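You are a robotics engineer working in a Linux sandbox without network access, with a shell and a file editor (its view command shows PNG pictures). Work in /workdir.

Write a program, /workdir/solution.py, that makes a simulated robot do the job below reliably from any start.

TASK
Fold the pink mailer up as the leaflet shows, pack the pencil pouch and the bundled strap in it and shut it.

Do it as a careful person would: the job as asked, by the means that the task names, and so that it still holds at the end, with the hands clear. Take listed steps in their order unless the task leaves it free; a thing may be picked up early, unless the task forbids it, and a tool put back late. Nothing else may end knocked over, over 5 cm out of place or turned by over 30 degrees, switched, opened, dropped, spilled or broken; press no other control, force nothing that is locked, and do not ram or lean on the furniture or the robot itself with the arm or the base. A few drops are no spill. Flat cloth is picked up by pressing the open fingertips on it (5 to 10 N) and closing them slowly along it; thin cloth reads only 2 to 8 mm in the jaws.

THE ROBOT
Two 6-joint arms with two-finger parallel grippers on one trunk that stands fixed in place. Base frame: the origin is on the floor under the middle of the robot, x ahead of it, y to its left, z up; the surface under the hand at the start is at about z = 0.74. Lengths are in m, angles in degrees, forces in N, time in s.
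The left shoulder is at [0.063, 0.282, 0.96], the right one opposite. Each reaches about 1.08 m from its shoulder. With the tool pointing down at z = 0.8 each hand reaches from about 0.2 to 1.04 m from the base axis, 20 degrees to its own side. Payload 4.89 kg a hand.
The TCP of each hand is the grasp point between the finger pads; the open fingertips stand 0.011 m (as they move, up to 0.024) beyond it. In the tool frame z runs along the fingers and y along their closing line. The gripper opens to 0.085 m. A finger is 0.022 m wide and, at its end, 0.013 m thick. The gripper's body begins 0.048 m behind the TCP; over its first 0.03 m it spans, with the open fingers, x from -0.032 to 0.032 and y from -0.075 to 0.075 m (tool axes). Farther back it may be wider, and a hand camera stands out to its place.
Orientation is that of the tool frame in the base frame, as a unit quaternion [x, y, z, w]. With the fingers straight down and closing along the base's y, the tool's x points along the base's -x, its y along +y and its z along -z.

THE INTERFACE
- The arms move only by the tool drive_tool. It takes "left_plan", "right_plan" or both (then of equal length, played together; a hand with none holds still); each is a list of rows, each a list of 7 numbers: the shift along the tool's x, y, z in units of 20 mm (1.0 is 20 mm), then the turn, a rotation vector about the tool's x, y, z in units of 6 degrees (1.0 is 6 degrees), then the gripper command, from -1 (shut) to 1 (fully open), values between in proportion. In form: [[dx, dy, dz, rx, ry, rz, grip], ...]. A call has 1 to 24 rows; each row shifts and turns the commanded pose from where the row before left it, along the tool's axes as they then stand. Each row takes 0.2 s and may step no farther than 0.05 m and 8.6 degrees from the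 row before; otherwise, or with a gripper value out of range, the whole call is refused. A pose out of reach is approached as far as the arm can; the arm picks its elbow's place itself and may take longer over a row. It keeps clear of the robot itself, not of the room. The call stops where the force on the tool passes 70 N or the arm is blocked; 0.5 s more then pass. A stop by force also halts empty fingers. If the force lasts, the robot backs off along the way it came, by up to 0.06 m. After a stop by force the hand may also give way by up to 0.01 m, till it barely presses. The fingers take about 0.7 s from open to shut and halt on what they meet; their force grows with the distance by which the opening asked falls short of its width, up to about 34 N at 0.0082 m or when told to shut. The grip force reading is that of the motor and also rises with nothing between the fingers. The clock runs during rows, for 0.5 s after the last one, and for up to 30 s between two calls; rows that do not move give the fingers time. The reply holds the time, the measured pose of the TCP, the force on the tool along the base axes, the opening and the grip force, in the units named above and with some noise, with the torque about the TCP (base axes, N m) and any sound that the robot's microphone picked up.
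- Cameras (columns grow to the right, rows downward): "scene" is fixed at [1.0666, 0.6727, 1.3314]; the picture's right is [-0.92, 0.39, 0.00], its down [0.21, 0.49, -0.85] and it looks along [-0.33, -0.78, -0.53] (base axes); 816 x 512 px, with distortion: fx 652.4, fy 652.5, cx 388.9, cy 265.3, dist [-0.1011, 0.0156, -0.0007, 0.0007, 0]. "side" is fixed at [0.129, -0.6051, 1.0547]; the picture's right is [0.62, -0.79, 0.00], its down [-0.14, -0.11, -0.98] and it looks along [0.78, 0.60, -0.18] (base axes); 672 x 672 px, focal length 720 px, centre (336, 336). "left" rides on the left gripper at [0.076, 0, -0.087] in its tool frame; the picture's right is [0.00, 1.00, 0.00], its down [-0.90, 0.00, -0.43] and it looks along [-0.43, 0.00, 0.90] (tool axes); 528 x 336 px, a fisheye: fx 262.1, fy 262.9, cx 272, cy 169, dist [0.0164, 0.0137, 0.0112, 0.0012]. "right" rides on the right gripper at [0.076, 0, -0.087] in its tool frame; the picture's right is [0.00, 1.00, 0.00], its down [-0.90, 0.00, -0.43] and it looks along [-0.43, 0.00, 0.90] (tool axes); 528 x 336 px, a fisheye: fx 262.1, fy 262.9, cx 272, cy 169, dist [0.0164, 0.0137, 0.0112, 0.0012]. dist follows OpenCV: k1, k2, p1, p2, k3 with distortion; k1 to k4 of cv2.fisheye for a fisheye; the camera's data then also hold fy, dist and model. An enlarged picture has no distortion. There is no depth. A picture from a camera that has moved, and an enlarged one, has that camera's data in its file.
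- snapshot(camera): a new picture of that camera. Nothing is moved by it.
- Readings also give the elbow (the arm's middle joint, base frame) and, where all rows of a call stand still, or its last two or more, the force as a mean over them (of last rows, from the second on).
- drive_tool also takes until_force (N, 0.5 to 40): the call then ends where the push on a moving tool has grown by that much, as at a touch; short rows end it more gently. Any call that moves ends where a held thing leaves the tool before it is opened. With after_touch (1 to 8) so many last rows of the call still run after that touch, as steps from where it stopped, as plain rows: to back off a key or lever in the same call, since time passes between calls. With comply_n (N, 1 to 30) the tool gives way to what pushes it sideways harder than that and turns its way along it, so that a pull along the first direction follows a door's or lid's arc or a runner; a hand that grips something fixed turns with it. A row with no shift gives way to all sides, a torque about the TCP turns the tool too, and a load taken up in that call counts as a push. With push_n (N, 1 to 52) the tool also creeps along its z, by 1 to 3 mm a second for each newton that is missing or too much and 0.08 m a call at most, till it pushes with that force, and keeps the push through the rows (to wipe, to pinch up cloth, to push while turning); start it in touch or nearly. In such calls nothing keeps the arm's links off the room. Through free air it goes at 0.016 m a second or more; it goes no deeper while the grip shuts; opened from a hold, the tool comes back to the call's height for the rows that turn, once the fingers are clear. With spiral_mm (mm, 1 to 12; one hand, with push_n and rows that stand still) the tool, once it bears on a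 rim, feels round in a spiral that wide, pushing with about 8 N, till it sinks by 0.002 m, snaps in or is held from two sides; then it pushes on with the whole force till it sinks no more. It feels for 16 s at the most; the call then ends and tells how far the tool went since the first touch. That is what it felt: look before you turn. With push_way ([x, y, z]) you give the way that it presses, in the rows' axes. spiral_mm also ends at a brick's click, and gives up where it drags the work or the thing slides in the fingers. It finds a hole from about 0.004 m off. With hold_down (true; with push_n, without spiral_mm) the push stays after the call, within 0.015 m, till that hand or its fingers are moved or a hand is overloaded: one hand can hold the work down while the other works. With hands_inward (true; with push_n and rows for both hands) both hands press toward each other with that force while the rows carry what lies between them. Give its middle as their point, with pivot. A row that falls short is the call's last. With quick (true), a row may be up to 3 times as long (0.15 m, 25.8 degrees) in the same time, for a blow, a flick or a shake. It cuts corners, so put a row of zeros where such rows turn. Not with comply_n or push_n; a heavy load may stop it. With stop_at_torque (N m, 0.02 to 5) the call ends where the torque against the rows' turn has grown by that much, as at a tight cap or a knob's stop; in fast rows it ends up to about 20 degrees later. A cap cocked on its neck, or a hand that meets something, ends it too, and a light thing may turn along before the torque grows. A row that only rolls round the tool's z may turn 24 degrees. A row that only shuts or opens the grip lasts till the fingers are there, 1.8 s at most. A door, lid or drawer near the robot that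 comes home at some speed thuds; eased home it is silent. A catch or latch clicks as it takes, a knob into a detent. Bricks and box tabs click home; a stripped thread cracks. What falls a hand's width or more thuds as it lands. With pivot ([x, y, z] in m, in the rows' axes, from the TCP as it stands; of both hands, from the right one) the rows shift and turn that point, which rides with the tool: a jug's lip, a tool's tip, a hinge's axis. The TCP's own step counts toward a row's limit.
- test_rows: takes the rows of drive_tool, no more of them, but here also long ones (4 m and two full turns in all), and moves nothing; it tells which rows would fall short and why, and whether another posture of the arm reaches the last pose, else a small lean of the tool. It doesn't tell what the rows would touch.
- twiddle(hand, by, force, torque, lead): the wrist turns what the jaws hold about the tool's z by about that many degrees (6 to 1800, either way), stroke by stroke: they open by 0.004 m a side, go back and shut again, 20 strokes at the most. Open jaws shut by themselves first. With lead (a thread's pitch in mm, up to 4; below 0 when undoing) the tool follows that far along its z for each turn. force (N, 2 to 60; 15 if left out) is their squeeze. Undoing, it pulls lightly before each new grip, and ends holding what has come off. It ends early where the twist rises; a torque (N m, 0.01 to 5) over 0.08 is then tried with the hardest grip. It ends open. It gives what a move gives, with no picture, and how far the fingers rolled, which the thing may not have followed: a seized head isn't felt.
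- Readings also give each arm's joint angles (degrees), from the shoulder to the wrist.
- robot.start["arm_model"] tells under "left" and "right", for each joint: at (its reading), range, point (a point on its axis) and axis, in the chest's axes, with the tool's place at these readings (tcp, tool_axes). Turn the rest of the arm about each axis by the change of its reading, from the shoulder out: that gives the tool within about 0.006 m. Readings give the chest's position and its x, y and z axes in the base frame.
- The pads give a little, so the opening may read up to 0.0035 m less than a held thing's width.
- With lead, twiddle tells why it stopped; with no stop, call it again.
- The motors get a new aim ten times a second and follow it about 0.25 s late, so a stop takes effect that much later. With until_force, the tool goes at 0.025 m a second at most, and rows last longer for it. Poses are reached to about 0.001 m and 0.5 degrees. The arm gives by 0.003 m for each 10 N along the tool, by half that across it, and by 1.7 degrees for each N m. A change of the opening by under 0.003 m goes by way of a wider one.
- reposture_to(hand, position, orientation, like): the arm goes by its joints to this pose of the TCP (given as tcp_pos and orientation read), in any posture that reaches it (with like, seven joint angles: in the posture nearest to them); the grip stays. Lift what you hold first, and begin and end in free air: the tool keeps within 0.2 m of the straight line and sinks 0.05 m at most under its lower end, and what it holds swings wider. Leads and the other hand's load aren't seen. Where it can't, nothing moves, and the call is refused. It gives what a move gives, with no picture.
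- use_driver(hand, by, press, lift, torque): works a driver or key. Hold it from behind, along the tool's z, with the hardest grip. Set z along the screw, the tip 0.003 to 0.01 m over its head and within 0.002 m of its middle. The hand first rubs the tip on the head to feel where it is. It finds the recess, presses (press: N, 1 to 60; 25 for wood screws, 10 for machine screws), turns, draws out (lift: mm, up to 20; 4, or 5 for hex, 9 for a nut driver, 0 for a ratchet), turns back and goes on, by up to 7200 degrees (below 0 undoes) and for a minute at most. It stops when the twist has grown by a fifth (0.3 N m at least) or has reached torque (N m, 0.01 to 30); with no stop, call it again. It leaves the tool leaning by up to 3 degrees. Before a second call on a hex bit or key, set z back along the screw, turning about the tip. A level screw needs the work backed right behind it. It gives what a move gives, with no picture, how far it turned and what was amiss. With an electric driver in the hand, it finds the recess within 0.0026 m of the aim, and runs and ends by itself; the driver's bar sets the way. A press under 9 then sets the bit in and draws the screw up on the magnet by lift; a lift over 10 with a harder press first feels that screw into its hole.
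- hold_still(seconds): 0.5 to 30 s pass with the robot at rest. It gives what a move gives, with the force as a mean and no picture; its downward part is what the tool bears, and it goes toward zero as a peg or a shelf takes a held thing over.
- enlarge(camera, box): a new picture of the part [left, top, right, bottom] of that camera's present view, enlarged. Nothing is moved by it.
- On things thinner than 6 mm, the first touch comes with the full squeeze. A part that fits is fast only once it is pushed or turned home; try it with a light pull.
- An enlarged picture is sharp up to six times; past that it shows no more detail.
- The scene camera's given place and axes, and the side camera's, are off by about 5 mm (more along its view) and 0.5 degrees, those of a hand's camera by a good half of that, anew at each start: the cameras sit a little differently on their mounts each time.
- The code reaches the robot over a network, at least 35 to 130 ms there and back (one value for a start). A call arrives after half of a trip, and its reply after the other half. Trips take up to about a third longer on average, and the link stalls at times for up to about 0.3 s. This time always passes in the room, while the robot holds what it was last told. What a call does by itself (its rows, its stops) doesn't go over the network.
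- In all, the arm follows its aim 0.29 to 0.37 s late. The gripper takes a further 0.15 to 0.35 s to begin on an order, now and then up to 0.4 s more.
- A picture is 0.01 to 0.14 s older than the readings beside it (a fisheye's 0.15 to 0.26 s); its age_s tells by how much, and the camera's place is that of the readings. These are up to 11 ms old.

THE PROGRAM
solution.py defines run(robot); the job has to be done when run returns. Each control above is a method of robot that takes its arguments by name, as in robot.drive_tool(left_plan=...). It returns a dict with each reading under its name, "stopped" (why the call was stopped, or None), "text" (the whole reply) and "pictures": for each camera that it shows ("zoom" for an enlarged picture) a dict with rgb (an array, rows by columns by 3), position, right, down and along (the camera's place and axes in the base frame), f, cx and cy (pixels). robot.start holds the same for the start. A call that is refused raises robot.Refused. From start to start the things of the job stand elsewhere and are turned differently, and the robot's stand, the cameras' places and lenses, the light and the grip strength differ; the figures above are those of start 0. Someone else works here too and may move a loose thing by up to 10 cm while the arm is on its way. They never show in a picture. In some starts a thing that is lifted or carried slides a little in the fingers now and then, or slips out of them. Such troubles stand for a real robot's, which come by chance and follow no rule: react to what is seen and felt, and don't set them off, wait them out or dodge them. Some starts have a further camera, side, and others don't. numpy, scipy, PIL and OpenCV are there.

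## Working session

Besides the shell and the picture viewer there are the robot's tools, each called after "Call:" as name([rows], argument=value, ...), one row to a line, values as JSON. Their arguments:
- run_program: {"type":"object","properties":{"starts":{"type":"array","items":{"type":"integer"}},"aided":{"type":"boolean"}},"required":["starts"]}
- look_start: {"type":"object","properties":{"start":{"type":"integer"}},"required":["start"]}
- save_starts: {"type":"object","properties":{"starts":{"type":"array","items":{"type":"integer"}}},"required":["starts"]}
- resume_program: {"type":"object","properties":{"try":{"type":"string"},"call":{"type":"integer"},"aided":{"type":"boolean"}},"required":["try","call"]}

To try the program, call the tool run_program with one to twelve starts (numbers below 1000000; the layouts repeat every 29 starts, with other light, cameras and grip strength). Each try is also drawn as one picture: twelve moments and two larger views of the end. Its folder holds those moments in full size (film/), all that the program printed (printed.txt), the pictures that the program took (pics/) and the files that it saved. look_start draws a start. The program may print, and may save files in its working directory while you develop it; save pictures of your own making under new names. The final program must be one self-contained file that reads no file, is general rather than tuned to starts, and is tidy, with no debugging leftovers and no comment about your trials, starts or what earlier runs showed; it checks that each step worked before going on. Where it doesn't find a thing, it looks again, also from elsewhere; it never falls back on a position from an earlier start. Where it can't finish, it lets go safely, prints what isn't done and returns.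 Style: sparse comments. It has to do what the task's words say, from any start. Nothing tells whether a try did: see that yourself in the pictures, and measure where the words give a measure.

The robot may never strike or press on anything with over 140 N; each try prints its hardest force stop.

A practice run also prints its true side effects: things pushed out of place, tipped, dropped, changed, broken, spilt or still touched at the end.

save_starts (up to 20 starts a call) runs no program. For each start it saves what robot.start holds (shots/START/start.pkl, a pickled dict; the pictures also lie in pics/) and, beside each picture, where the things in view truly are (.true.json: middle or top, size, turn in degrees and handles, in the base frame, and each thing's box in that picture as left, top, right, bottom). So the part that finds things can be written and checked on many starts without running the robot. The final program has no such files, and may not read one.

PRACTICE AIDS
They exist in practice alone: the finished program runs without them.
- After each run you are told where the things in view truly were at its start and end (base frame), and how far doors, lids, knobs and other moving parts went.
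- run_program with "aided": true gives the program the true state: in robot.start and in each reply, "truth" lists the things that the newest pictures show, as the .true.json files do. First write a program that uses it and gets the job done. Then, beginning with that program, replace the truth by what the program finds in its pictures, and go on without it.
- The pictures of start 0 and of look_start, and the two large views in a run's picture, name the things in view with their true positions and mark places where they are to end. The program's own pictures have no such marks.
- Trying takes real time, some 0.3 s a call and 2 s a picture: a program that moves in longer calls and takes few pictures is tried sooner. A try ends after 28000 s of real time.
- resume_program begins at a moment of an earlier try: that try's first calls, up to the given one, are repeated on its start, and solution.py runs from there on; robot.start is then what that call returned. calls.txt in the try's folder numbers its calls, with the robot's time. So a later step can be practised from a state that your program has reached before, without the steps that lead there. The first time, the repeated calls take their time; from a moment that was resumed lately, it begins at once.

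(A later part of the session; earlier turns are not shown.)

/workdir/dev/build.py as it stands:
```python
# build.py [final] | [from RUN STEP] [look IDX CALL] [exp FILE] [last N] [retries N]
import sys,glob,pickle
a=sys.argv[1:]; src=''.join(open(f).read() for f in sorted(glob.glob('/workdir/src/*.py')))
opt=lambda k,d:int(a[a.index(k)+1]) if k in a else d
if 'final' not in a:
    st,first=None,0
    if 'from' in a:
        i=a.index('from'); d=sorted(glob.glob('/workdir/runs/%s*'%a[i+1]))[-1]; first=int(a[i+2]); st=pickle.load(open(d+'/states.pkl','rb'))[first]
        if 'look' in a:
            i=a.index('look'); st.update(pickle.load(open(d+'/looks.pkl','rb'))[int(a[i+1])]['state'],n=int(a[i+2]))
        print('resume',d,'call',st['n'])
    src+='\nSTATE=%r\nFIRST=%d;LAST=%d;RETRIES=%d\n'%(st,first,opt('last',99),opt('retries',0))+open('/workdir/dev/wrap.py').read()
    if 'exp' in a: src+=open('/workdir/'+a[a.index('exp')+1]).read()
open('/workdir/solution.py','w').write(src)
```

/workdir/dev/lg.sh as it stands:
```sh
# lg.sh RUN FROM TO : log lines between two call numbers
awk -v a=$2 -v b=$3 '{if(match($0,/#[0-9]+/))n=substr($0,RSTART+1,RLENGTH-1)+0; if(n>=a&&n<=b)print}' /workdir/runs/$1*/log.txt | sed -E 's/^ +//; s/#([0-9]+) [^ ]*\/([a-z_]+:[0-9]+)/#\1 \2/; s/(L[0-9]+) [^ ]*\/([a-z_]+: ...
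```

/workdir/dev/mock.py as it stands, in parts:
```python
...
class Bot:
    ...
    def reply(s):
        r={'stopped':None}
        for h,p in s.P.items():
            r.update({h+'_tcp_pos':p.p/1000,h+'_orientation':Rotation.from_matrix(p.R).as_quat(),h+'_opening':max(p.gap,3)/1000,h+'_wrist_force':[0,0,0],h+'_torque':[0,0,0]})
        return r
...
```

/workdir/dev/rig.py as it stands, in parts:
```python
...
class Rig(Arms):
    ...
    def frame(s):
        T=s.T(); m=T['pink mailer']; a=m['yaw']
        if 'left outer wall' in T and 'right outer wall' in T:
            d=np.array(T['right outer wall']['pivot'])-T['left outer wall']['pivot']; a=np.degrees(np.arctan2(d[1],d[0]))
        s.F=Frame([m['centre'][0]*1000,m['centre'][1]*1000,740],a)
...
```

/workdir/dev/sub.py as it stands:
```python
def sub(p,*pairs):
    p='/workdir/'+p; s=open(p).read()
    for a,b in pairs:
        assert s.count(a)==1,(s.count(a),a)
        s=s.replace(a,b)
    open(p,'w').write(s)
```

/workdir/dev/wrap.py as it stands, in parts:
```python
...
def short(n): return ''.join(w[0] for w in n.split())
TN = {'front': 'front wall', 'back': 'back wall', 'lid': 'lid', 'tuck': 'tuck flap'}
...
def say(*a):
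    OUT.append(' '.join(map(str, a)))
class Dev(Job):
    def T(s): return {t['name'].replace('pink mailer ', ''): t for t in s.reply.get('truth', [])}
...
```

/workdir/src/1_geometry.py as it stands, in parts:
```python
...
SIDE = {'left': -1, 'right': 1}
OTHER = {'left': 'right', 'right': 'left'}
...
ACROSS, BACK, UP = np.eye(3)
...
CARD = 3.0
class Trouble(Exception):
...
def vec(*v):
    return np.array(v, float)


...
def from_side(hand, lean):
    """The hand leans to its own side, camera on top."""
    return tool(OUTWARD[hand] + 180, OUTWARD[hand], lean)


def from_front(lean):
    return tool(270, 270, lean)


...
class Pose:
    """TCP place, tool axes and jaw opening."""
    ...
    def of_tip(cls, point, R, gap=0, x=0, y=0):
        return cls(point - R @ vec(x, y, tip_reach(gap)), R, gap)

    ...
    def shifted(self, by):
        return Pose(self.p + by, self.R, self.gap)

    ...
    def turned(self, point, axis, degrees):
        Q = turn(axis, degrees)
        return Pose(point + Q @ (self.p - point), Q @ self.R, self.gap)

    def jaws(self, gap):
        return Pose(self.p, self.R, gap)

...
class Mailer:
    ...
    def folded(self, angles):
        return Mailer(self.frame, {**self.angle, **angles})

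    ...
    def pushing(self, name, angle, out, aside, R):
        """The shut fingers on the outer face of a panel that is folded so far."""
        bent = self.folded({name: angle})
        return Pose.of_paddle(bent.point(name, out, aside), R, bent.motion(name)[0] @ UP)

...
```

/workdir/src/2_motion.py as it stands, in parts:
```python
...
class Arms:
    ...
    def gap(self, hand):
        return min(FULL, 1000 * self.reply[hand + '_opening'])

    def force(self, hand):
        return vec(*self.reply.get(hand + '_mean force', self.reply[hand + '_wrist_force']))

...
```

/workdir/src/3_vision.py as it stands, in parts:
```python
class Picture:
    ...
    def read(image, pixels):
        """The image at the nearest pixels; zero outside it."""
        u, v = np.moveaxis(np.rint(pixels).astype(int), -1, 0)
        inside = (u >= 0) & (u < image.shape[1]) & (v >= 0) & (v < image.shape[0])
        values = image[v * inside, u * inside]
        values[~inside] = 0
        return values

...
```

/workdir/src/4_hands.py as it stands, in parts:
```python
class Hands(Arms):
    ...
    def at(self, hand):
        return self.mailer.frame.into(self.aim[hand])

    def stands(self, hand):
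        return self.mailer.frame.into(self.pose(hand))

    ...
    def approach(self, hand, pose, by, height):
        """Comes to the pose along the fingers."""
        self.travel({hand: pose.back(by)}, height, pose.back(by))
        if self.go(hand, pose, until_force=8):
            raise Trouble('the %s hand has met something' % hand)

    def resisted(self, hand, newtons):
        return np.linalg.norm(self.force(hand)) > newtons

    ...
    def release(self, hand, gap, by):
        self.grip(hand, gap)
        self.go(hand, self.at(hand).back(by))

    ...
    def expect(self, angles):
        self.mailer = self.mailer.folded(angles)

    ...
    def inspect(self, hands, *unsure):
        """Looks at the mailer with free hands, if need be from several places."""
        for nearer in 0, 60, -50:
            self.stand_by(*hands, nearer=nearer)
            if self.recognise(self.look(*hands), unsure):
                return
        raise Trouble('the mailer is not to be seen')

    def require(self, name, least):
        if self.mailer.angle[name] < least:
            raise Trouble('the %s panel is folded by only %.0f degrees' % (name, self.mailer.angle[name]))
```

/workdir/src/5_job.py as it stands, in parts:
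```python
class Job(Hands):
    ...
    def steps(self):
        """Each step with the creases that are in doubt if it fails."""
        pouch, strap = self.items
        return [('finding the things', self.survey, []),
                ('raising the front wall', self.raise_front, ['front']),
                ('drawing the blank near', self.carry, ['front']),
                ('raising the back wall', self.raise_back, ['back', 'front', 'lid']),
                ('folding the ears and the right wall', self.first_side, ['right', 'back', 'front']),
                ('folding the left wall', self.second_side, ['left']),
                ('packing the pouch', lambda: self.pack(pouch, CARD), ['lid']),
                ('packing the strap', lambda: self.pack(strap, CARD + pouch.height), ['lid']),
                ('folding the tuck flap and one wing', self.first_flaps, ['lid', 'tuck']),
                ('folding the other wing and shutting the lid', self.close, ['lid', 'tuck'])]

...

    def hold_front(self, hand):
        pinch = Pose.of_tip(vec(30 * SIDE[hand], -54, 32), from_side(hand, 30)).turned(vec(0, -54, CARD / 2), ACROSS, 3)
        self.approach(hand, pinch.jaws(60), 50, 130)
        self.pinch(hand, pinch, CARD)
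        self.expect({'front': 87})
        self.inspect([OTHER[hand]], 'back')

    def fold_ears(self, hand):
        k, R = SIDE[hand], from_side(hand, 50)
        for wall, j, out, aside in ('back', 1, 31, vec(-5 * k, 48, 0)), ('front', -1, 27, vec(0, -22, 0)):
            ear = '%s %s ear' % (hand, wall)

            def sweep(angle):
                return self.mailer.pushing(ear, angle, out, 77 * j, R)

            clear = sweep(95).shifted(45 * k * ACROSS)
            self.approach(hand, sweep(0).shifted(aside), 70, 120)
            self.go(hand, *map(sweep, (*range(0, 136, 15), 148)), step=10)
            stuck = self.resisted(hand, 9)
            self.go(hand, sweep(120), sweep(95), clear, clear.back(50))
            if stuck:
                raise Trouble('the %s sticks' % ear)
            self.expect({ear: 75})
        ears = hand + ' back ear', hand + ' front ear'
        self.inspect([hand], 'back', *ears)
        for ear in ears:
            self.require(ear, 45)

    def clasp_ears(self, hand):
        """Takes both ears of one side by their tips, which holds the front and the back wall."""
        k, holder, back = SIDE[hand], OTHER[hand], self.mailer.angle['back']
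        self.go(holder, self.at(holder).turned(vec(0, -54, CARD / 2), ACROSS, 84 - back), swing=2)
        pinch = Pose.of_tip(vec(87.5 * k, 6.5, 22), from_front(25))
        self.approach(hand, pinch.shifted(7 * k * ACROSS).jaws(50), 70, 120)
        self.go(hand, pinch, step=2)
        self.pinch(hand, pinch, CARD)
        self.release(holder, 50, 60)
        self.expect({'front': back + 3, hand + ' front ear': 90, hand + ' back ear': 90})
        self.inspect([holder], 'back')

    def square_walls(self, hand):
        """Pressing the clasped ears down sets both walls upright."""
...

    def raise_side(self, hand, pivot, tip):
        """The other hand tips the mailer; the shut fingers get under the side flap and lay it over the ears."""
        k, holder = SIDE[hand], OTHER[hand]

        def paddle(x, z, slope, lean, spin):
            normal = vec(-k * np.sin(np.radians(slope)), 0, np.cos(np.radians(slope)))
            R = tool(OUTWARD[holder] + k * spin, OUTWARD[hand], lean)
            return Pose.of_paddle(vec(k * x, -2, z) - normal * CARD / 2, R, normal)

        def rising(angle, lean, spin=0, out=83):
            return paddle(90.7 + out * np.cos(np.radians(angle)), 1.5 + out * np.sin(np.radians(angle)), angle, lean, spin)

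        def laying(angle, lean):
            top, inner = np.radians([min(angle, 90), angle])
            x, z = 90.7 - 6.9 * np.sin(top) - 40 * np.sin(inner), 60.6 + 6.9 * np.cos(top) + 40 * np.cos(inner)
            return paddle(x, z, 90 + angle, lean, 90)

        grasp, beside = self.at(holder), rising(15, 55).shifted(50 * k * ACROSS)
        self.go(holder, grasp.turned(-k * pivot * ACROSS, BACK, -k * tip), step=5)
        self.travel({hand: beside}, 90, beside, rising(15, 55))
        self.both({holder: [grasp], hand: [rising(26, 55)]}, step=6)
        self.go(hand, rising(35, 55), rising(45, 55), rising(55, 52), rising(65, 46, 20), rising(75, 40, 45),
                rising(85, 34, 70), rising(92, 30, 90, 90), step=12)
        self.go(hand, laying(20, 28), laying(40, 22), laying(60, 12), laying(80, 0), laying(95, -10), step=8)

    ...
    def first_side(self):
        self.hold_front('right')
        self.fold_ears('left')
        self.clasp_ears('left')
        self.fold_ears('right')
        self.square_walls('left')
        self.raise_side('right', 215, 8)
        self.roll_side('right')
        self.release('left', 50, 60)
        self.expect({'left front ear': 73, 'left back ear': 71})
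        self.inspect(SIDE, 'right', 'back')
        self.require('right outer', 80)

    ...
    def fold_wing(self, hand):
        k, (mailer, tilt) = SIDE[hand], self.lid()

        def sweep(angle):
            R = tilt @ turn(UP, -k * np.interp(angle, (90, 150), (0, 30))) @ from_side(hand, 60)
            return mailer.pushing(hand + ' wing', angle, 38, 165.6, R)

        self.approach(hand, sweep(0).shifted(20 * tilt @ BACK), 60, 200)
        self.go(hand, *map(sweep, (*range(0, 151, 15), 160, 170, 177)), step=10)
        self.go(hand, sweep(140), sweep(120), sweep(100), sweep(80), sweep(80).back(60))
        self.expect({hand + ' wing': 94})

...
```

Call:
resume_program(try="062_start10", call=270, aided=true)

```text
start 10: the program ran to its end; ended at 578 s after 10 calls; force stops 0; side effects: order box front is still touched; order box left front ear is still touched; picture: runs/063_start10/film.png
truly, at the start (base frame, m): pink mailer middle [0.638, -0.105, 0.741], turned -21.0 degrees; pencil pouch middle [0.589, 0.25, 0.749], turned 11.0 degrees; pink mailer inside top [0.639, -0.101, 0.743], turned -21.0 degrees; bundled strap middle [0.905, -0.102, 0.748], turned 78.0 degrees; pink mailer front wall middle [0.608, -0.183, 0.741], turned to 0.0 degrees (shut 90.0, open 0.0); pink mailer right front ear middle [0.712, -0.222, 0.741], turned to -0.0 degrees (shut 90.0, open 0.0); leaflet middle [0.837, 0.279, 0.873], turned -42.0 degrees; pink mailer right outer wall middle [0.75, -0.148, 0.741], turned to -0.0 degrees (shut 90.0, open 0.0); pink mailer right wall top middle [0.781, -0.16, 0.741], turned to 0.0 degrees (shut 90.0, open 0.0); pink mailer left front ear middle [0.505, -0.142, 0.741], turned to -0.0 degrees (shut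 90.0, open 0.0); pink mailer right inner wall middle [0.811, -0.172, 0.741], turned to 0.0 degrees (shut 90.0, open 0.0); pink mailer tuck flap middle [0.726, 0.122, 0.741], turned to -0.0 degrees (shut 90.0, open 0.0); pivot pin middle [0.838, -0.322, 0.763], turned -45.0 degrees; pink mailer left lid wing middle [0.603, 0.086, 0.741], turned to 0.0 degrees (shut 90.0, open 0.0); pink mailer left outer wall middle [0.525, -0.062, 0.741], turned to -0.0 degrees (shut 90.0, open 0.0); pink mailer back wall middle [0.668, -0.027, 0.741], turned to -0.0 degrees (shut 90.0, open 0.0)
truly, at the end (base frame, m): pink mailer middle [0.585, -0.057, 0.743], turned -82.0 degrees; pencil pouch middle [0.589, 0.25, 0.749], turned 11.0 degrees; pink mailer inside top [0.589, -0.057, 0.744], turned -82.0 degrees; bundled strap middle [0.576, -0.057, 0.752], turned 97.0 degrees; pink mailer left front ear middle [0.528, 0.025, 0.779], turned to 83.8 degrees (shut 90.0, open 0.0); pink mailer left inner wall middle [0.571, 0.045, 0.804], turned to 63.0 degrees (shut 90.0, open 0.0); pink mailer left wall top middle [0.567, 0.072, 0.791], turned to 48.4 degrees (shut 90.0, open 0.0); pink mailer left outer wall middle [0.57, 0.053, 0.766], turned to 46.3 degrees (shut 90.0, open 0.0); pink mailer front wall middle [0.519, -0.067, 0.769], turned to 63.6 degrees (shut 90.0, open 0.0); pink mailer right front ear middle [0.548, -0.169, 0.773], turned to 39.9 degrees (shut 90.0, open 0.0); pink mailer left back ear middle [0.651, 0.064, 0.744], turned to 1.1 degrees (shut 90.0, open 0.0); pink mailer right outer wall middle [0.602, -0.176, 0.742], turned to 0.7 degrees (shut 90.0, open 0.0); pink mailer back wall middle [0.668, -0.045, 0.743], turned to -0.0 degrees (shut 90.0, open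 0.0); pink mailer right wall top middle [0.607, -0.209, 0.742], turned to 0.9 degrees (shut 90.0, open 0.0); pink mailer right back ear middle [0.682, -0.156, 0.742], turned to 1.2 degrees (shut 90.0, open 0.0); pink mailer right inner wall middle [0.611, -0.241, 0.742], turned to 0.1 degrees (shut 90.0, open 0.0)
truly, parts that move: pink mailer front wall turns from 90 (shut) to 0 (open) degrees: 0 at the start, 0 to 93.1 on the way, 63.6 at the end; pink mailer right front ear turns from 90 (shut) to 0 (open) degrees: -0 at the start, -1.2 to 66.8 on the way, 39.9 at the end; pink mailer right outer wall turns from 90 (shut) to 0 (open) degrees: -0 at the start, -0.2 to 6.5 on the way, 0.7 at the end; pink mailer right wall top turns from 90 (shut) to 0 (open) degrees: 0 at the start, 0 to 3.6 on the way, 0.9 at the end; pink mailer left front ear turns from 90 (shut) to 0 (open) degrees: -0 at the start, -1.2 to 151.5 on the way, 83.8 at the end; pink mailer right inner wall turns from 90 (shut) to 0 (open) degrees: 0 at the start, 0 to 0.2 on the way, 0.1 at the end; pink mailer tuck flap turns from 90 (shut) to 0 (open) degrees: -0 at the start, -0 to 0.9 on the way, 0.7 at the end; pink mailer left lid wing turns from 90 (shut) to 0 (open) degrees: 0 at the start, 0 to 2.9 on the way, 1.1 at the end
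{'left inner wall': {'name': 'pink mailer left inner wall', 'centre': [0.571, 0.045, 0.804], 'handles': [[0.574, 0.026, 0.812]], 'moves': 'turns', 'axis': [0.99, 0.14, 0.0], 'pivot': [0.567, 0.072, 0.794], 'now': 63.0, 'shut_open': [90.0, 0.0]}, 'left wall top': {'name': 'pink mailer left wall top', 'centre': [0.567, 0.072, 0.791], 'moves': 'turns', 'axis': [0.99, 0.14, 0.0], 'pivot': [0.567, 0.073, 0.787], 'now': 48.4, 'shut_open': [90.0, 0.0]}}
done box 7.2 36.2 y-6.4 t1 | f=64 b=-0 lfe=84 lbe=1 lo=46 lt=48 li=63 rfe=40 rbe=1 ro=1 rt=1 ri=0
```

```bash
cd /workdir
python - <<'E'
import sys; sys.path.insert(0,'dev')
from sub import sub
s=open('src/5_job.py').read()
a=s.index("    def hold_front(self, hand):"); b=s.index("    def raise_side(")
s=s[:a]+'''    def hold_front(self, hand):
        pinch = Pose.of_tip(vec(30 * SIDE[hand], -54, 32), from_side(hand, 30)).turned(vec(0, -54, CARD / 2), ACROSS, 3)
        if np.linalg.norm(self.stands(hand).p - pinch.p) > 10:
            self.approach(hand, pinch.jaws(60), 50, 130)
        self.pinch(hand, pinch, CARD)
        self.expect({'front': 87})
        self.inspect([OTHER[hand]], 'back')

    def fold_ears(self, hand):
        k, R = SIDE[hand], from_side(hand, 50)
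        self.hold_front(OTHER[hand])
        for wall, j, out, aside in ('back', 1, 31, vec(-5 * k, 48, 0)), ('front', -1, 27, vec(0, -22, 0)):
            ear = '%s %s ear' % (hand, wall)

            def sweep(angle):
                return self.mailer.pushing(ear, angle, out, 77 * j, R)

            clear = sweep(95).shifted(45 * k * ACROSS)
            self.approach(hand, sweep(0).shifted(aside), 70, 120)
            self.go(hand, *map(sweep, (*range(0, 136, 15), 148)), step=10)
            stuck = self.resisted(hand, 9)
            self.go(hand, sweep(120), sweep(95), clear, clear.back(50))
            if stuck:
                raise Trouble('the %s sticks' % ear)
            self.expect({ear: 75})
        ears = hand + ' back ear', hand + ' front ear'
        self.inspect([hand], 'back', *ears)
        for ear in ears:
            self.require(ear, 45)

    def right_ears(self):
        self.fold_ears('right')
        self.release('left', 60, 60)
        self.expect({'front': 80})
        self.inspect(SIDE, 'front', 'back')

    def nudge_back(self, hand):
        """A push on the lid's wing brings the back wall upright again."""
        def push(angle):
            return self.mailer.folded({'back': angle}).pushing(hand + ' wing', 0, 38, 165.6, from_side(hand, 60))

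        behind = push(self.mailer.angle['back'] - 9)
        self.approach(hand, behind, 60, 150)
        self.go(hand, push(80), push(91), push(80), push(74), step=5)
        self.go(hand, push(74).back(60))
        self.expect({'back': 83})
        self.inspect([hand], 'back')

    def clasp_ears(self, hand):
        """Takes both ears of one side by their tips and presses them down, which holds both walls upright."""
        k, holder, back = SIDE[hand], OTHER[hand], min(84, self.mailer.angle['back'])
        self.go(holder, self.at(holder).turned(vec(0, -54, CARD / 2), ACROSS, 84 - back), swing=2)
        pinch = Pose.of_tip(vec(87.5 * k, 6.5, 20), from_front(25))
        self.approach(hand, pinch.shifted(7 * k * ACROSS).jaws(50), 70, 120)
        self.go(hand, pinch, step=2)
        self.pinch(hand, pinch, CARD)
        self.release(holder, 50, 60)
        depth = self.stands(hand).p[2] - (85 - back) / 1.1
        for _ in range(12):
            left = self.stands(hand).p[2] - depth
            if left < .7:
                break
            self.go(hand, self.at(hand).shifted(-UP * np.clip(left, 1, 3)), step=3)
        self.go(hand, self.at(hand).shifted(.35 * self.force(hand) @ self.mailer.frame.R))
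        self.expect({'front': 87, 'back': 84, hand + ' front ear': 90, hand + ' back ear': 90})
        self.inspect([holder], 'back')
        self.require('back', 78)

'''+s[b:]
open('src/5_job.py','w').write(s)
sub('src/5_job.py',('''        self.hold_front('right')
        self.fold_ears('left')
        self.clasp_ears('left')
        self.fold_ears('right')
        self.square_walls('left')
''','''        if not 1 < self.gap('right') < 7:
            self.hold_front('right')
        self.nudge_back('left')
        self.clasp_ears('left')
'''),('''                ('folding the ears and the right wall', self.first_side, ['right', 'back', 'front']),
''','''                ('folding the right ears', self.right_ears, ['back', 'front']),
                ('folding the left ears', lambda: self.fold_ears('left'), ['back', 'front']),
                ('folding the right wall', self.first_side, ['right', 'back', 'front']),
'''),("160, 170, 177)), step=10)","160, 170, 174)), step=10)"),("self.expect({hand + ' wing': 94})","self.expect({hand + ' wing': 90})"),
('''        if np.linalg.norm(self.stands(hand).p - pinch.p) > 10:
            self.approach(hand, pinch.jaws(60), 50, 130)
''','''        self.approach(hand, pinch.jaws(60), 50, 130)
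'''))
E
cat > tmp/e.py <<'E'
def go(s,hand,*path,**kw):
    if traceback.extract_stack()[-2].name!='steer': return Job.go(s,hand,*path,**kw)
    from PIL import Image
    o=OTHER[hand]
    for p in path:
        a=s.at(hand)
        for q in (Pose((a.p+p.p)/2,p.R,p.gap),p):
            Job.go(s,hand,q,**kw); T=s.T()
            say('X #%d'%s.robot.n,'w%.1f g%.1f'%(s.gap(hand),s.reply[hand+'_grasp_force']),'F',s.force(hand)@s.mailer.frame.R,'HF',s.force(o)@s.mailer.frame.R,' '.join('%s=%.1f'%(short(k),T[v]['now']) for k,v in TN.items() if v in T and k in('left wing','left outer','right outer','right wing','lid','back','tuck')))
            if s.gap(hand)>46 or s.resisted(hand,7):
                for c in ('left','right','scene'): Image.fromarray(s.robot.snapshot(camera=c)['pictures'][c]['rgb']).save('x_%d_%s.png'%(s.robot.n,c))
Dev.go=go
Dev.nearer_hand=lambda s:'right'
E
python dev/mock.py 10 3 2>&1 | tail -22 | cut -c1-150; python dev/build.py retries 0 exp tmp/e.py
```

```text
10 at [546. -49.] -74 right [('left', 0), ('right', 0)] calls 242 t463
     acking the strap | right J3 6 ['fetch:1102']
     lap and one wing | left J6 7 ['fold_wing:1186']
3 at [665. 120.] -90.0 right [('left', 12), ('right', 0)] calls 243 t463
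```

Call:
run_program(starts=[10,2,16,5], aided=true)

```text
start 10: the program ran to its end; ended at 641 s after 313 calls; force stops 0; side effects: none; picture: runs/064_start10/film.png
truly, at the start (base frame, m): pink mailer middle [0.638, -0.105, 0.741], turned -21.0 degrees; pencil pouch middle [0.589, 0.25, 0.749], turned 11.0 degrees; pink mailer inside top [0.639, -0.101, 0.743], turned -21.0 degrees; bundled strap middle [0.905, -0.102, 0.748], turned 78.0 degrees; pink mailer front wall middle [0.608, -0.183, 0.741], turned to 0.0 degrees (shut 90.0, open 0.0); pink mailer right front ear middle [0.712, -0.222, 0.741], turned to -0.0 degrees (shut 90.0, open 0.0); leaflet middle [0.837, 0.279, 0.873], turned -42.0 degrees; pink mailer right outer wall middle [0.75, -0.148, 0.741], turned to -0.0 degrees (shut 90.0, open 0.0); pink mailer right wall top middle [0.781, -0.16, 0.741], turned to 0.0 degrees (shut 90.0, open 0.0); pink mailer left front ear middle [0.505, -0.142, 0.741], turned to -0.0 degrees (shut 90.0, open 0.0); pink mailer right inner wall middle [0.811, -0.172, 0.741], turned to 0.0 degrees (shut 90.0, open 0.0); pink mailer tuck flap middle [0.726, 0.122, 0.741], turned to -0.0 degrees (shut 90.0, open 0.0); pivot pin middle [0.838, -0.322, 0.763], turned -45.0 degrees; pink mailer left lid wing middle [0.603, 0.086, 0.741], turned to 0.0 degrees (shut 90.0, open 0.0); pink mailer left outer wall middle [0.525, -0.062, 0.741], turned to -0.0 degrees (shut 90.0, open 0.0); pink mailer back wall middle [0.668, -0.027, 0.741], turned to -0.0 degrees (shut 90.0, open 0.0)
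truly, at the end (base frame, m): pink mailer middle [0.534, -0.058, 0.741], turned -76.0 degrees; pencil pouch middle [0.531, -0.061, 0.752], turned -75.0 degrees; pink mailer inside top [0.537, -0.057, 0.743], turned -76.0 degrees; bundled strap middle [0.53, -0.058, 0.769], turned 105.0 degrees; pink mailer right wall top middle [0.555, -0.143, 0.801], turned to 86.6 degrees (shut 90.0, open 0.0); pink mailer left wall top middle [0.512, 0.027, 0.801], turned to 88.4 degrees (shut 90.0, open 0.0); pink mailer right lid wing middle [0.555, -0.134, 0.788], turned to 91.1 degrees (shut 90.0, open 0.0); pink mailer left lid wing middle [0.516, 0.02, 0.788], turned to 89.6 degrees (shut 90.0, open 0.0); pink mailer right front ear middle [0.524, -0.151, 0.771], turned to 89.4 degrees (shut 90.0, open 0.0); pink mailer right outer wall middle [0.556, -0.146, 0.771], turned to 89.5 degrees (shut 90.0, open 0.0); pink mailer left front ear middle [0.481, 0.019, 0.771], turned to 89.4 degrees (shut 90.0, open 0.0); pink mailer left outer wall middle [0.511, 0.03, 0.771], turned to 89.5 degrees (shut 90.0, open 0.0); pink mailer right inner wall middle [0.554, -0.139, 0.772], turned to 92.7 degrees (shut 90.0, open 0.0); pink mailer left inner wall middle [0.513, 0.023, 0.772], turned to 90.9 degrees (shut 90.0, open 0.0); pink mailer right back ear middle [0.586, -0.135, 0.771], turned to 89.4 degrees (shut 90.0, open 0.0); pink mailer left back ear middle [0.543, 0.035, 0.771], turned to 89.4 degrees (shut 90.0, open 0.0)
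truly, parts that move: pink mailer front wall turns from 90 (shut) to 0 (open) degrees: 0 at the start, 0 to 95.9 on the way, 86.1 at the end; pink mailer right front ear turns from 90 (shut) to 0 (open) degrees: -0 at the start, -1.2 to 152.7 on the way, 89.4 at the end; pink mailer right outer wall turns from 90 (shut) to 0 (open) degrees: -0 at the start, -0.2 to 90.1 on the way, 89.5 at the end; pink mailer right wall top turns from 90 (shut) to 0 (open) degrees: 0 at the start, 0 to 88.4 on the way, 86.6 at the end; pink mailer left front ear turns from 90 (shut) to 0 (open) degrees: -0 at the start, -1.2 to 149.5 on the way, 89.4 at the end; pink mailer right inner wall turns from 90 (shut) to 0 (open) degrees: 0 at the start, 0 to 109 on the way, 92.7 at the end; pink mailer tuck flap turns from 90 (shut) to 0 (open) degrees: -0 at the start, -0 to 133.5 on the way, 91.9 at the end; pink mailer left lid wing turns from 90 (shut) to 0 (open) degrees: 0 at the start, 0 to 172 on the way, 89.6 at the end
TROUBLE #313 the lid panel is folded by only 85 degrees ['close:1218', 'shut:1252', 'require:724'] box -0.6 0.9 y-0.1 t0 | lfe=89 lbe=89 lw=90 lo=90 lt=88 li=91 rfe=89 rbe=89 rw=91 ro=90 rt=87 ri=93

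start 2: the program ran to its end; ended at 654 s after 310 calls; force stops 0; side effects: none; picture: runs/064_start2/film.png
truly, at the start (base frame, m): pink mailer middle [0.642, -0.134, 0.741], turned -98.0 degrees; pencil pouch middle [0.853, 0.101, 0.749], turned 6.0 degrees; pink mailer inside top [0.646, -0.135, 0.743], turned -98.0 degrees; bundled strap middle [0.89, -0.322, 0.748], turned 102.0 degrees; pink mailer left inner wall middle [0.669, 0.049, 0.741], turned to 0.0 degrees (shut 90.0, open 0.0); pink mailer right front ear middle [0.544, -0.232, 0.741], turned to -0.0 degrees (shut 90.0, open 0.0); pink mailer left wall top middle [0.664, 0.017, 0.741], turned to 0.0 degrees (shut 90.0, open 0.0); pink mailer right wall top middle [0.619, -0.286, 0.741], turned to 0.0 degrees (shut 90.0, open 0.0); pink mailer right inner wall middle [0.614, -0.318, 0.741], turned to 0.0 degrees (shut 90.0, open 0.0); pink mailer right outer wall middle [0.624, -0.253, 0.741], turned to -0.0 degrees (shut 90.0, open 0.0); pink mailer left outer wall middle [0.659, -0.015, 0.741], turned to -0.0 degrees (shut 90.0, open 0.0); pink mailer front wall middle [0.559, -0.122, 0.741], turned to 0.0 degrees (shut 90.0, open 0.0); pink mailer left front ear middle [0.577, -0.012, 0.741], turned to -0.0 degrees (shut 90.0, open 0.0); pink mailer left back ear middle [0.739, -0.036, 0.741], turned to 0.0 degrees (shut 90.0, open 0.0); pink mailer right back ear middle [0.706, -0.256, 0.741], turned to 0.0 degrees (shut 90.0, open 0.0); pivot pin middle [0.665, -0.47, 0.763], turned -90.0 degrees
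truly, at the end (base frame, m): pink mailer middle [0.609, -0.087, 0.741], turned -89.0 degrees; pencil pouch middle [0.606, -0.084, 0.752], turned -89.0 degrees; pink mailer inside top [0.613, -0.087, 0.743], turned -89.0 degrees; bundled strap middle [0.606, -0.082, 0.769], turned -89.0 degrees; pink mailer right wall top middle [0.61, -0.174, 0.801], turned to 84.3 degrees (shut 90.0, open 0.0); pink mailer left wall top middle [0.608, 0.001, 0.801], turned to 86.5 degrees (shut 90.0, open 0.0); pink mailer right lid wing middle [0.613, -0.165, 0.786], turned to 91.8 degrees (shut 90.0, open 0.0); pink mailer right outer wall middle [0.61, -0.178, 0.771], turned to 89.5 degrees (shut 90.0, open 0.0); pink mailer right front ear middle [0.578, -0.175, 0.771], turned to 89.4 degrees (shut 90.0, open 0.0); pink mailer left lid wing middle [0.611, -0.007, 0.786], turned to 90.5 degrees (shut 90.0, open 0.0); pink mailer left front ear middle [0.576, 0.001, 0.771], turned to 89.4 degrees (shut 90.0, open 0.0); pink mailer left outer wall middle [0.608, 0.004, 0.771], turned to 89.5 degrees (shut 90.0, open 0.0); pink mailer right inner wall middle [0.61, -0.171, 0.772], turned to 95.0 degrees (shut 90.0, open 0.0); pink mailer left inner wall middle [0.608, -0.003, 0.772], turned to 92.8 degrees (shut 90.0, open 0.0); pink mailer right back ear middle [0.643, -0.174, 0.771], turned to 89.4 degrees (shut 90.0, open 0.0); pink mailer left back ear middle [0.64, 0.001, 0.771], turned to 89.4 degrees (shut 90.0, open 0.0)
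truly, parts that move: pink mailer left inner wall turns from 90 (shut) to 0 (open) degrees: 0 at the start, 0 to 108.2 on the way, 92.8 at the end; pink mailer right front ear turns from 90 (shut) to 0 (open) degrees: -0 at the start, -1.1 to 160.2 on the way, 89.4 at the end; pink mailer left wall top turns from 90 (shut) to 0 (open) degrees: 0 at the start, 0 to 89.4 on the way, 86.5 at the end; pink mailer right wall top turns from 90 (shut) to 0 (open) degrees: 0 at the start, 0 to 85.4 on the way, 84.3 at the end; pink mailer right inner wall turns from 90 (shut) to 0 (open) degrees: 0 at the start, 0 to 108.9 on the way, 95 at the end; pink mailer right outer wall turns from 90 (shut) to 0 (open) degrees: -0 at the start, -0 to 90.4 on the way, 89.5 at the end; pink mailer left outer wall turns from 90 (shut) to 0 (open) degrees: -0 at the start, -0.1 to 90.4 on the way, 89.5 at the end; pink mailer front wall turns from 90 (shut) to 0 (open) degrees: 0 at the start, 0 to 97.6 on the way, 86 at the end
TROUBLE #310 the lid panel is folded by only 87 degrees ['close:1218', 'shut:1252', 'require:724'] box 0.7 0.3 y-0.2 t0 | lfe=89 lbe=89 lw=90 lo=90 lt=86 li=93 rfe=89 rbe=89 rw=92 ro=90 rt=84 ri=95

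start 16: the program ran to its end; ended at 90 s after 43 calls; force stops 0; side effects: order box front is still touched; picture: runs/064_start16/film.png
truly, at the start (base frame, m): pink mailer middle [0.673, -0.091, 0.741], turned -14.0 degrees; pencil pouch middle [0.6, 0.253, 0.749], turned -33.0 degrees; pink mailer inside top [0.674, -0.087, 0.743], turned -14.0 degrees; bundled strap middle [0.945, -0.077, 0.748], turned -134.0 degrees; pivot pin middle [0.838, -0.321, 0.763], turned -45.0 degrees; ball grip middle [0.898, -0.381, 0.758], turned -45.0 degrees; leaflet middle [0.877, 0.233, 0.873], turned -50.0 degrees; pink mailer right front ear middle [0.761, -0.198, 0.741], turned to -0.0 degrees (shut 90.0, open 0.0); pink mailer front wall middle [0.653, -0.172, 0.741], turned to 0.0 degrees (shut 90.0, open 0.0); return spring middle [0.888, -0.272, 0.755], turned -45.0 degrees; pink mailer tuck flap middle [0.732, 0.145, 0.741], turned to -0.0 degrees (shut 90.0, open 0.0); pink mailer left lid wing middle [0.615, 0.094, 0.741], turned to 0.0 degrees (shut 90.0, open 0.0); press ram middle [0.944, -0.215, 0.791], turned -45.0 degrees; upper die middle [0.948, -0.332, 0.752], turned -45.0 degrees; pink mailer lid middle [0.713, 0.069, 0.741], turned to -0.0 degrees (shut 90.0, open 0.0); pink mailer left front ear middle [0.545, -0.144, 0.741], turned to -0.0 degrees (shut 90.0, open 0.0)
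truly, at the end (base frame, m): pink mailer middle [0.529, -0.024, 0.762], turned -74.0 degrees; pencil pouch middle [0.6, 0.253, 0.749], turned -33.0 degrees; pink mailer inside top [0.533, -0.023, 0.763], turned -74.0 degrees; bundled strap middle [0.946, -0.077, 0.748], turned -134.0 degrees; pink mailer front wall middle [0.48, -0.038, 0.799], turned to 87.0 degrees (shut 90.0, open 0.0); pink mailer right front ear middle [0.51, -0.145, 0.797], turned to -1.2 degrees (shut 90.0, open 0.0); pink mailer right outer wall middle [0.562, -0.14, 0.761], turned to 0.1 degrees (shut 90.0, open 0.0); pink mailer right wall top middle [0.571, -0.171, 0.761], turned to 0.0 degrees (shut 90.0, open 0.0); pink mailer left front ear middle [0.449, 0.069, 0.799], turned to -1.2 degrees (shut 90.0, open 0.0); pink mailer back wall middle [0.609, -0.001, 0.752], turned to 2.8 degrees (shut 90.0, open 0.0); pink mailer right back ear middle [0.638, -0.108, 0.751], turned to 0.1 degrees (shut 90.0, open 0.0); pink mailer right inner wall middle [0.579, -0.202, 0.761], turned to 0.0 degrees (shut 90.0, open 0.0); pink mailer left outer wall middle [0.496, 0.092, 0.763], turned to 0.0 degrees (shut 90.0, open 0.0); pink mailer left wall top middle [0.487, 0.124, 0.764], turned to -0.0 degrees (shut 90.0, open 0.0); pink mailer left back ear middle [0.577, 0.105, 0.753], turned to 0.1 degrees (shut 90.0, open 0.0); pink mailer lid middle [0.687, 0.021, 0.746], turned to 2.5 degrees (shut 90.0, open 0.0)
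truly, parts that move: pink mailer right front ear turns from 90 (shut) to 0 (open) degrees: -0 at the start, -1.2 to -0 on the way, -1.2 at the end; pink mailer front wall turns from 90 (shut) to 0 (open) degrees: 0 at the start, 0 to 92.4 on the way, 87 at the end; pink mailer tuck flap turns from 90 (shut) to 0 (open) degrees: -0 at the start, -0 to -0 on the way, -0 at the end; pink mailer left lid wing turns from 90 (shut) to 0 (open) degrees: 0 at the start, 0 to 0 on the way, -0 at the end; pink mailer lid turns from 90 (shut) to 0 (open) degrees: -0 at the start, -0 to 2.6 on the way, 2.5 at the end; pink mailer left front ear turns from 90 (shut) to 0 (open) degrees: -0 at the start, -1.2 to -0 on the way, -1.2 at the end; pink mailer right outer wall turns from 90 (shut) to 0 (open) degrees: -0 at the start, -0 to 0.1 on the way, 0.1 at the end; pink mailer right wall top turns from 90 (shut) to 0 (open) degrees: 0 at the start, 0 to 0 on the way, 0 at the end
TROUBLE #43 the right hand did not get to its place ['carry:861', 'go:1382', 'go:616', 'both:613'] box -0.1 3.7 y-0.1 t8 | f=87

start 5: the program ran to its end; ended at 244 s after 113 calls; force stops 0; side effects: order box front is still touched; order box left front ear is still touched; picture: runs/064_start5/film.png
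truly, at the start (base frame, m): pink mailer middle [0.75, -0.11, 0.741], turned -87.0 degrees; pencil pouch middle [0.907, 0.161, 0.749], turned 5.0 degrees; pink mailer inside top [0.754, -0.109, 0.743], turned -87.0 degrees; bundled strap middle [0.868, -0.297, 0.748], turned 141.0 degrees; pivot pin middle [0.715, -0.42, 0.763], turned -90.0 degrees; pink mailer right front ear middle [0.674, -0.226, 0.741], turned to -0.0 degrees (shut 90.0, open 0.0); ball grip middle [0.715, -0.505, 0.758], turned -90.0 degrees; pink mailer right inner wall middle [0.761, -0.295, 0.741], turned to 0.0 degrees (shut 90.0, open 0.0); pink mailer right wall top middle [0.759, -0.263, 0.741], turned to 0.0 degrees (shut 90.0, open 0.0); return spring middle [0.785, -0.42, 0.755], turned -90.0 degrees; pink mailer right outer wall middle [0.757, -0.23, 0.741], turned to -0.0 degrees (shut 90.0, open 0.0); press ram middle [0.865, -0.42, 0.791], turned -90.0 degrees; pink mailer front wall middle [0.667, -0.115, 0.741], turned to 0.0 degrees (shut 90.0, open 0.0); upper die middle [0.785, -0.505, 0.752], turned -90.0 degrees; pink mailer right back ear middle [0.838, -0.216, 0.741], turned to 0.0 degrees (shut 90.0, open 0.0); lower die middle [0.865, -0.478, 0.762], turned -90.0 degrees
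truly, at the end (base frame, m): pink mailer middle [0.661, -0.023, 0.742], turned -87.0 degrees; pencil pouch middle [0.907, 0.161, 0.749], turned 5.0 degrees; pink mailer inside top [0.665, -0.023, 0.743], turned -87.0 degrees; bundled strap middle [0.874, -0.297, 0.748], turned 138.0 degrees; pink mailer left front ear middle [0.6, 0.085, 0.77], turned to -1.1 degrees (shut 90.0, open 0.0); pink mailer front wall middle [0.606, -0.026, 0.771], turned to 87.0 degrees (shut 90.0, open 0.0); pink mailer right front ear middle [0.633, -0.117, 0.771], turned to 76.4 degrees (shut 90.0, open 0.0); pink mailer left outer wall middle [0.655, 0.097, 0.742], turned to 0.0 degrees (shut 90.0, open 0.0); pink mailer left wall top middle [0.653, 0.13, 0.742], turned to 1.0 degrees (shut 90.0, open 0.0); pink mailer left inner wall middle [0.652, 0.162, 0.742], turned to 0.1 degrees (shut 90.0, open 0.0); pink mailer right outer wall middle [0.667, -0.143, 0.742], turned to 0.1 degrees (shut 90.0, open 0.0); pink mailer right back ear middle [0.708, -0.113, 0.776], turned to 78.1 degrees (shut 90.0, open 0.0); pink mailer back wall middle [0.725, -0.02, 0.769], turned to 69.9 degrees (shut 90.0, open 0.0); pink mailer left back ear middle [0.698, 0.072, 0.776], turned to 77.4 degrees (shut 90.0, open 0.0); pink mailer right wall top middle [0.669, -0.176, 0.742], turned to 0.0 degrees (shut 90.0, open 0.0); pink mailer right inner wall middle [0.67, -0.208, 0.742], turned to 0.0 degrees (shut 90.0, open 0.0)
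truly, parts that move: pink mailer right front ear turns from 90 (shut) to 0 (open) degrees: -0 at the start, -1.2 to 149 on the way, 76.4 at the end; pink mailer right inner wall turns from 90 (shut) to 0 (open) degrees: 0 at the start, 0 to 0 on the way, 0 at the end; pink mailer right wall top turns from 90 (shut) to 0 (open) degrees: 0 at the start, 0 to 0 on the way, 0 at the end; pink mailer right outer wall turns from 90 (shut) to 0 (open) degrees: -0 at the start, -0 to 1 on the way, 0.1 at the end; pink mailer front wall turns from 90 (shut) to 0 (open) degrees: 0 at the start, 0 to 96.6 on the way, 87 at the end; pink mailer right back ear turns from 90 (shut) to 0 (open) degrees: 0 at the start, -27.5 to 152 on the way, 78.1 at the end; pink mailer left inner wall turns from 90 (shut) to 0 (open) degrees: 0 at the start, 0 to 0.1 on the way, 0.1 at the end; pink mailer back wall turns from 90 (shut) to 0 (open) degrees: -0 at the start, -0 to 149.9 on the way, 69.9 at the end
TROUBLE #113 the left hand has met something ['<lambda>:742', 'fold_ears:924', 'approach:644'] box 0.2 -1.3 y0.1 t0 | f=87 b=70 lbe=77 rfe=76 rbe=78
```

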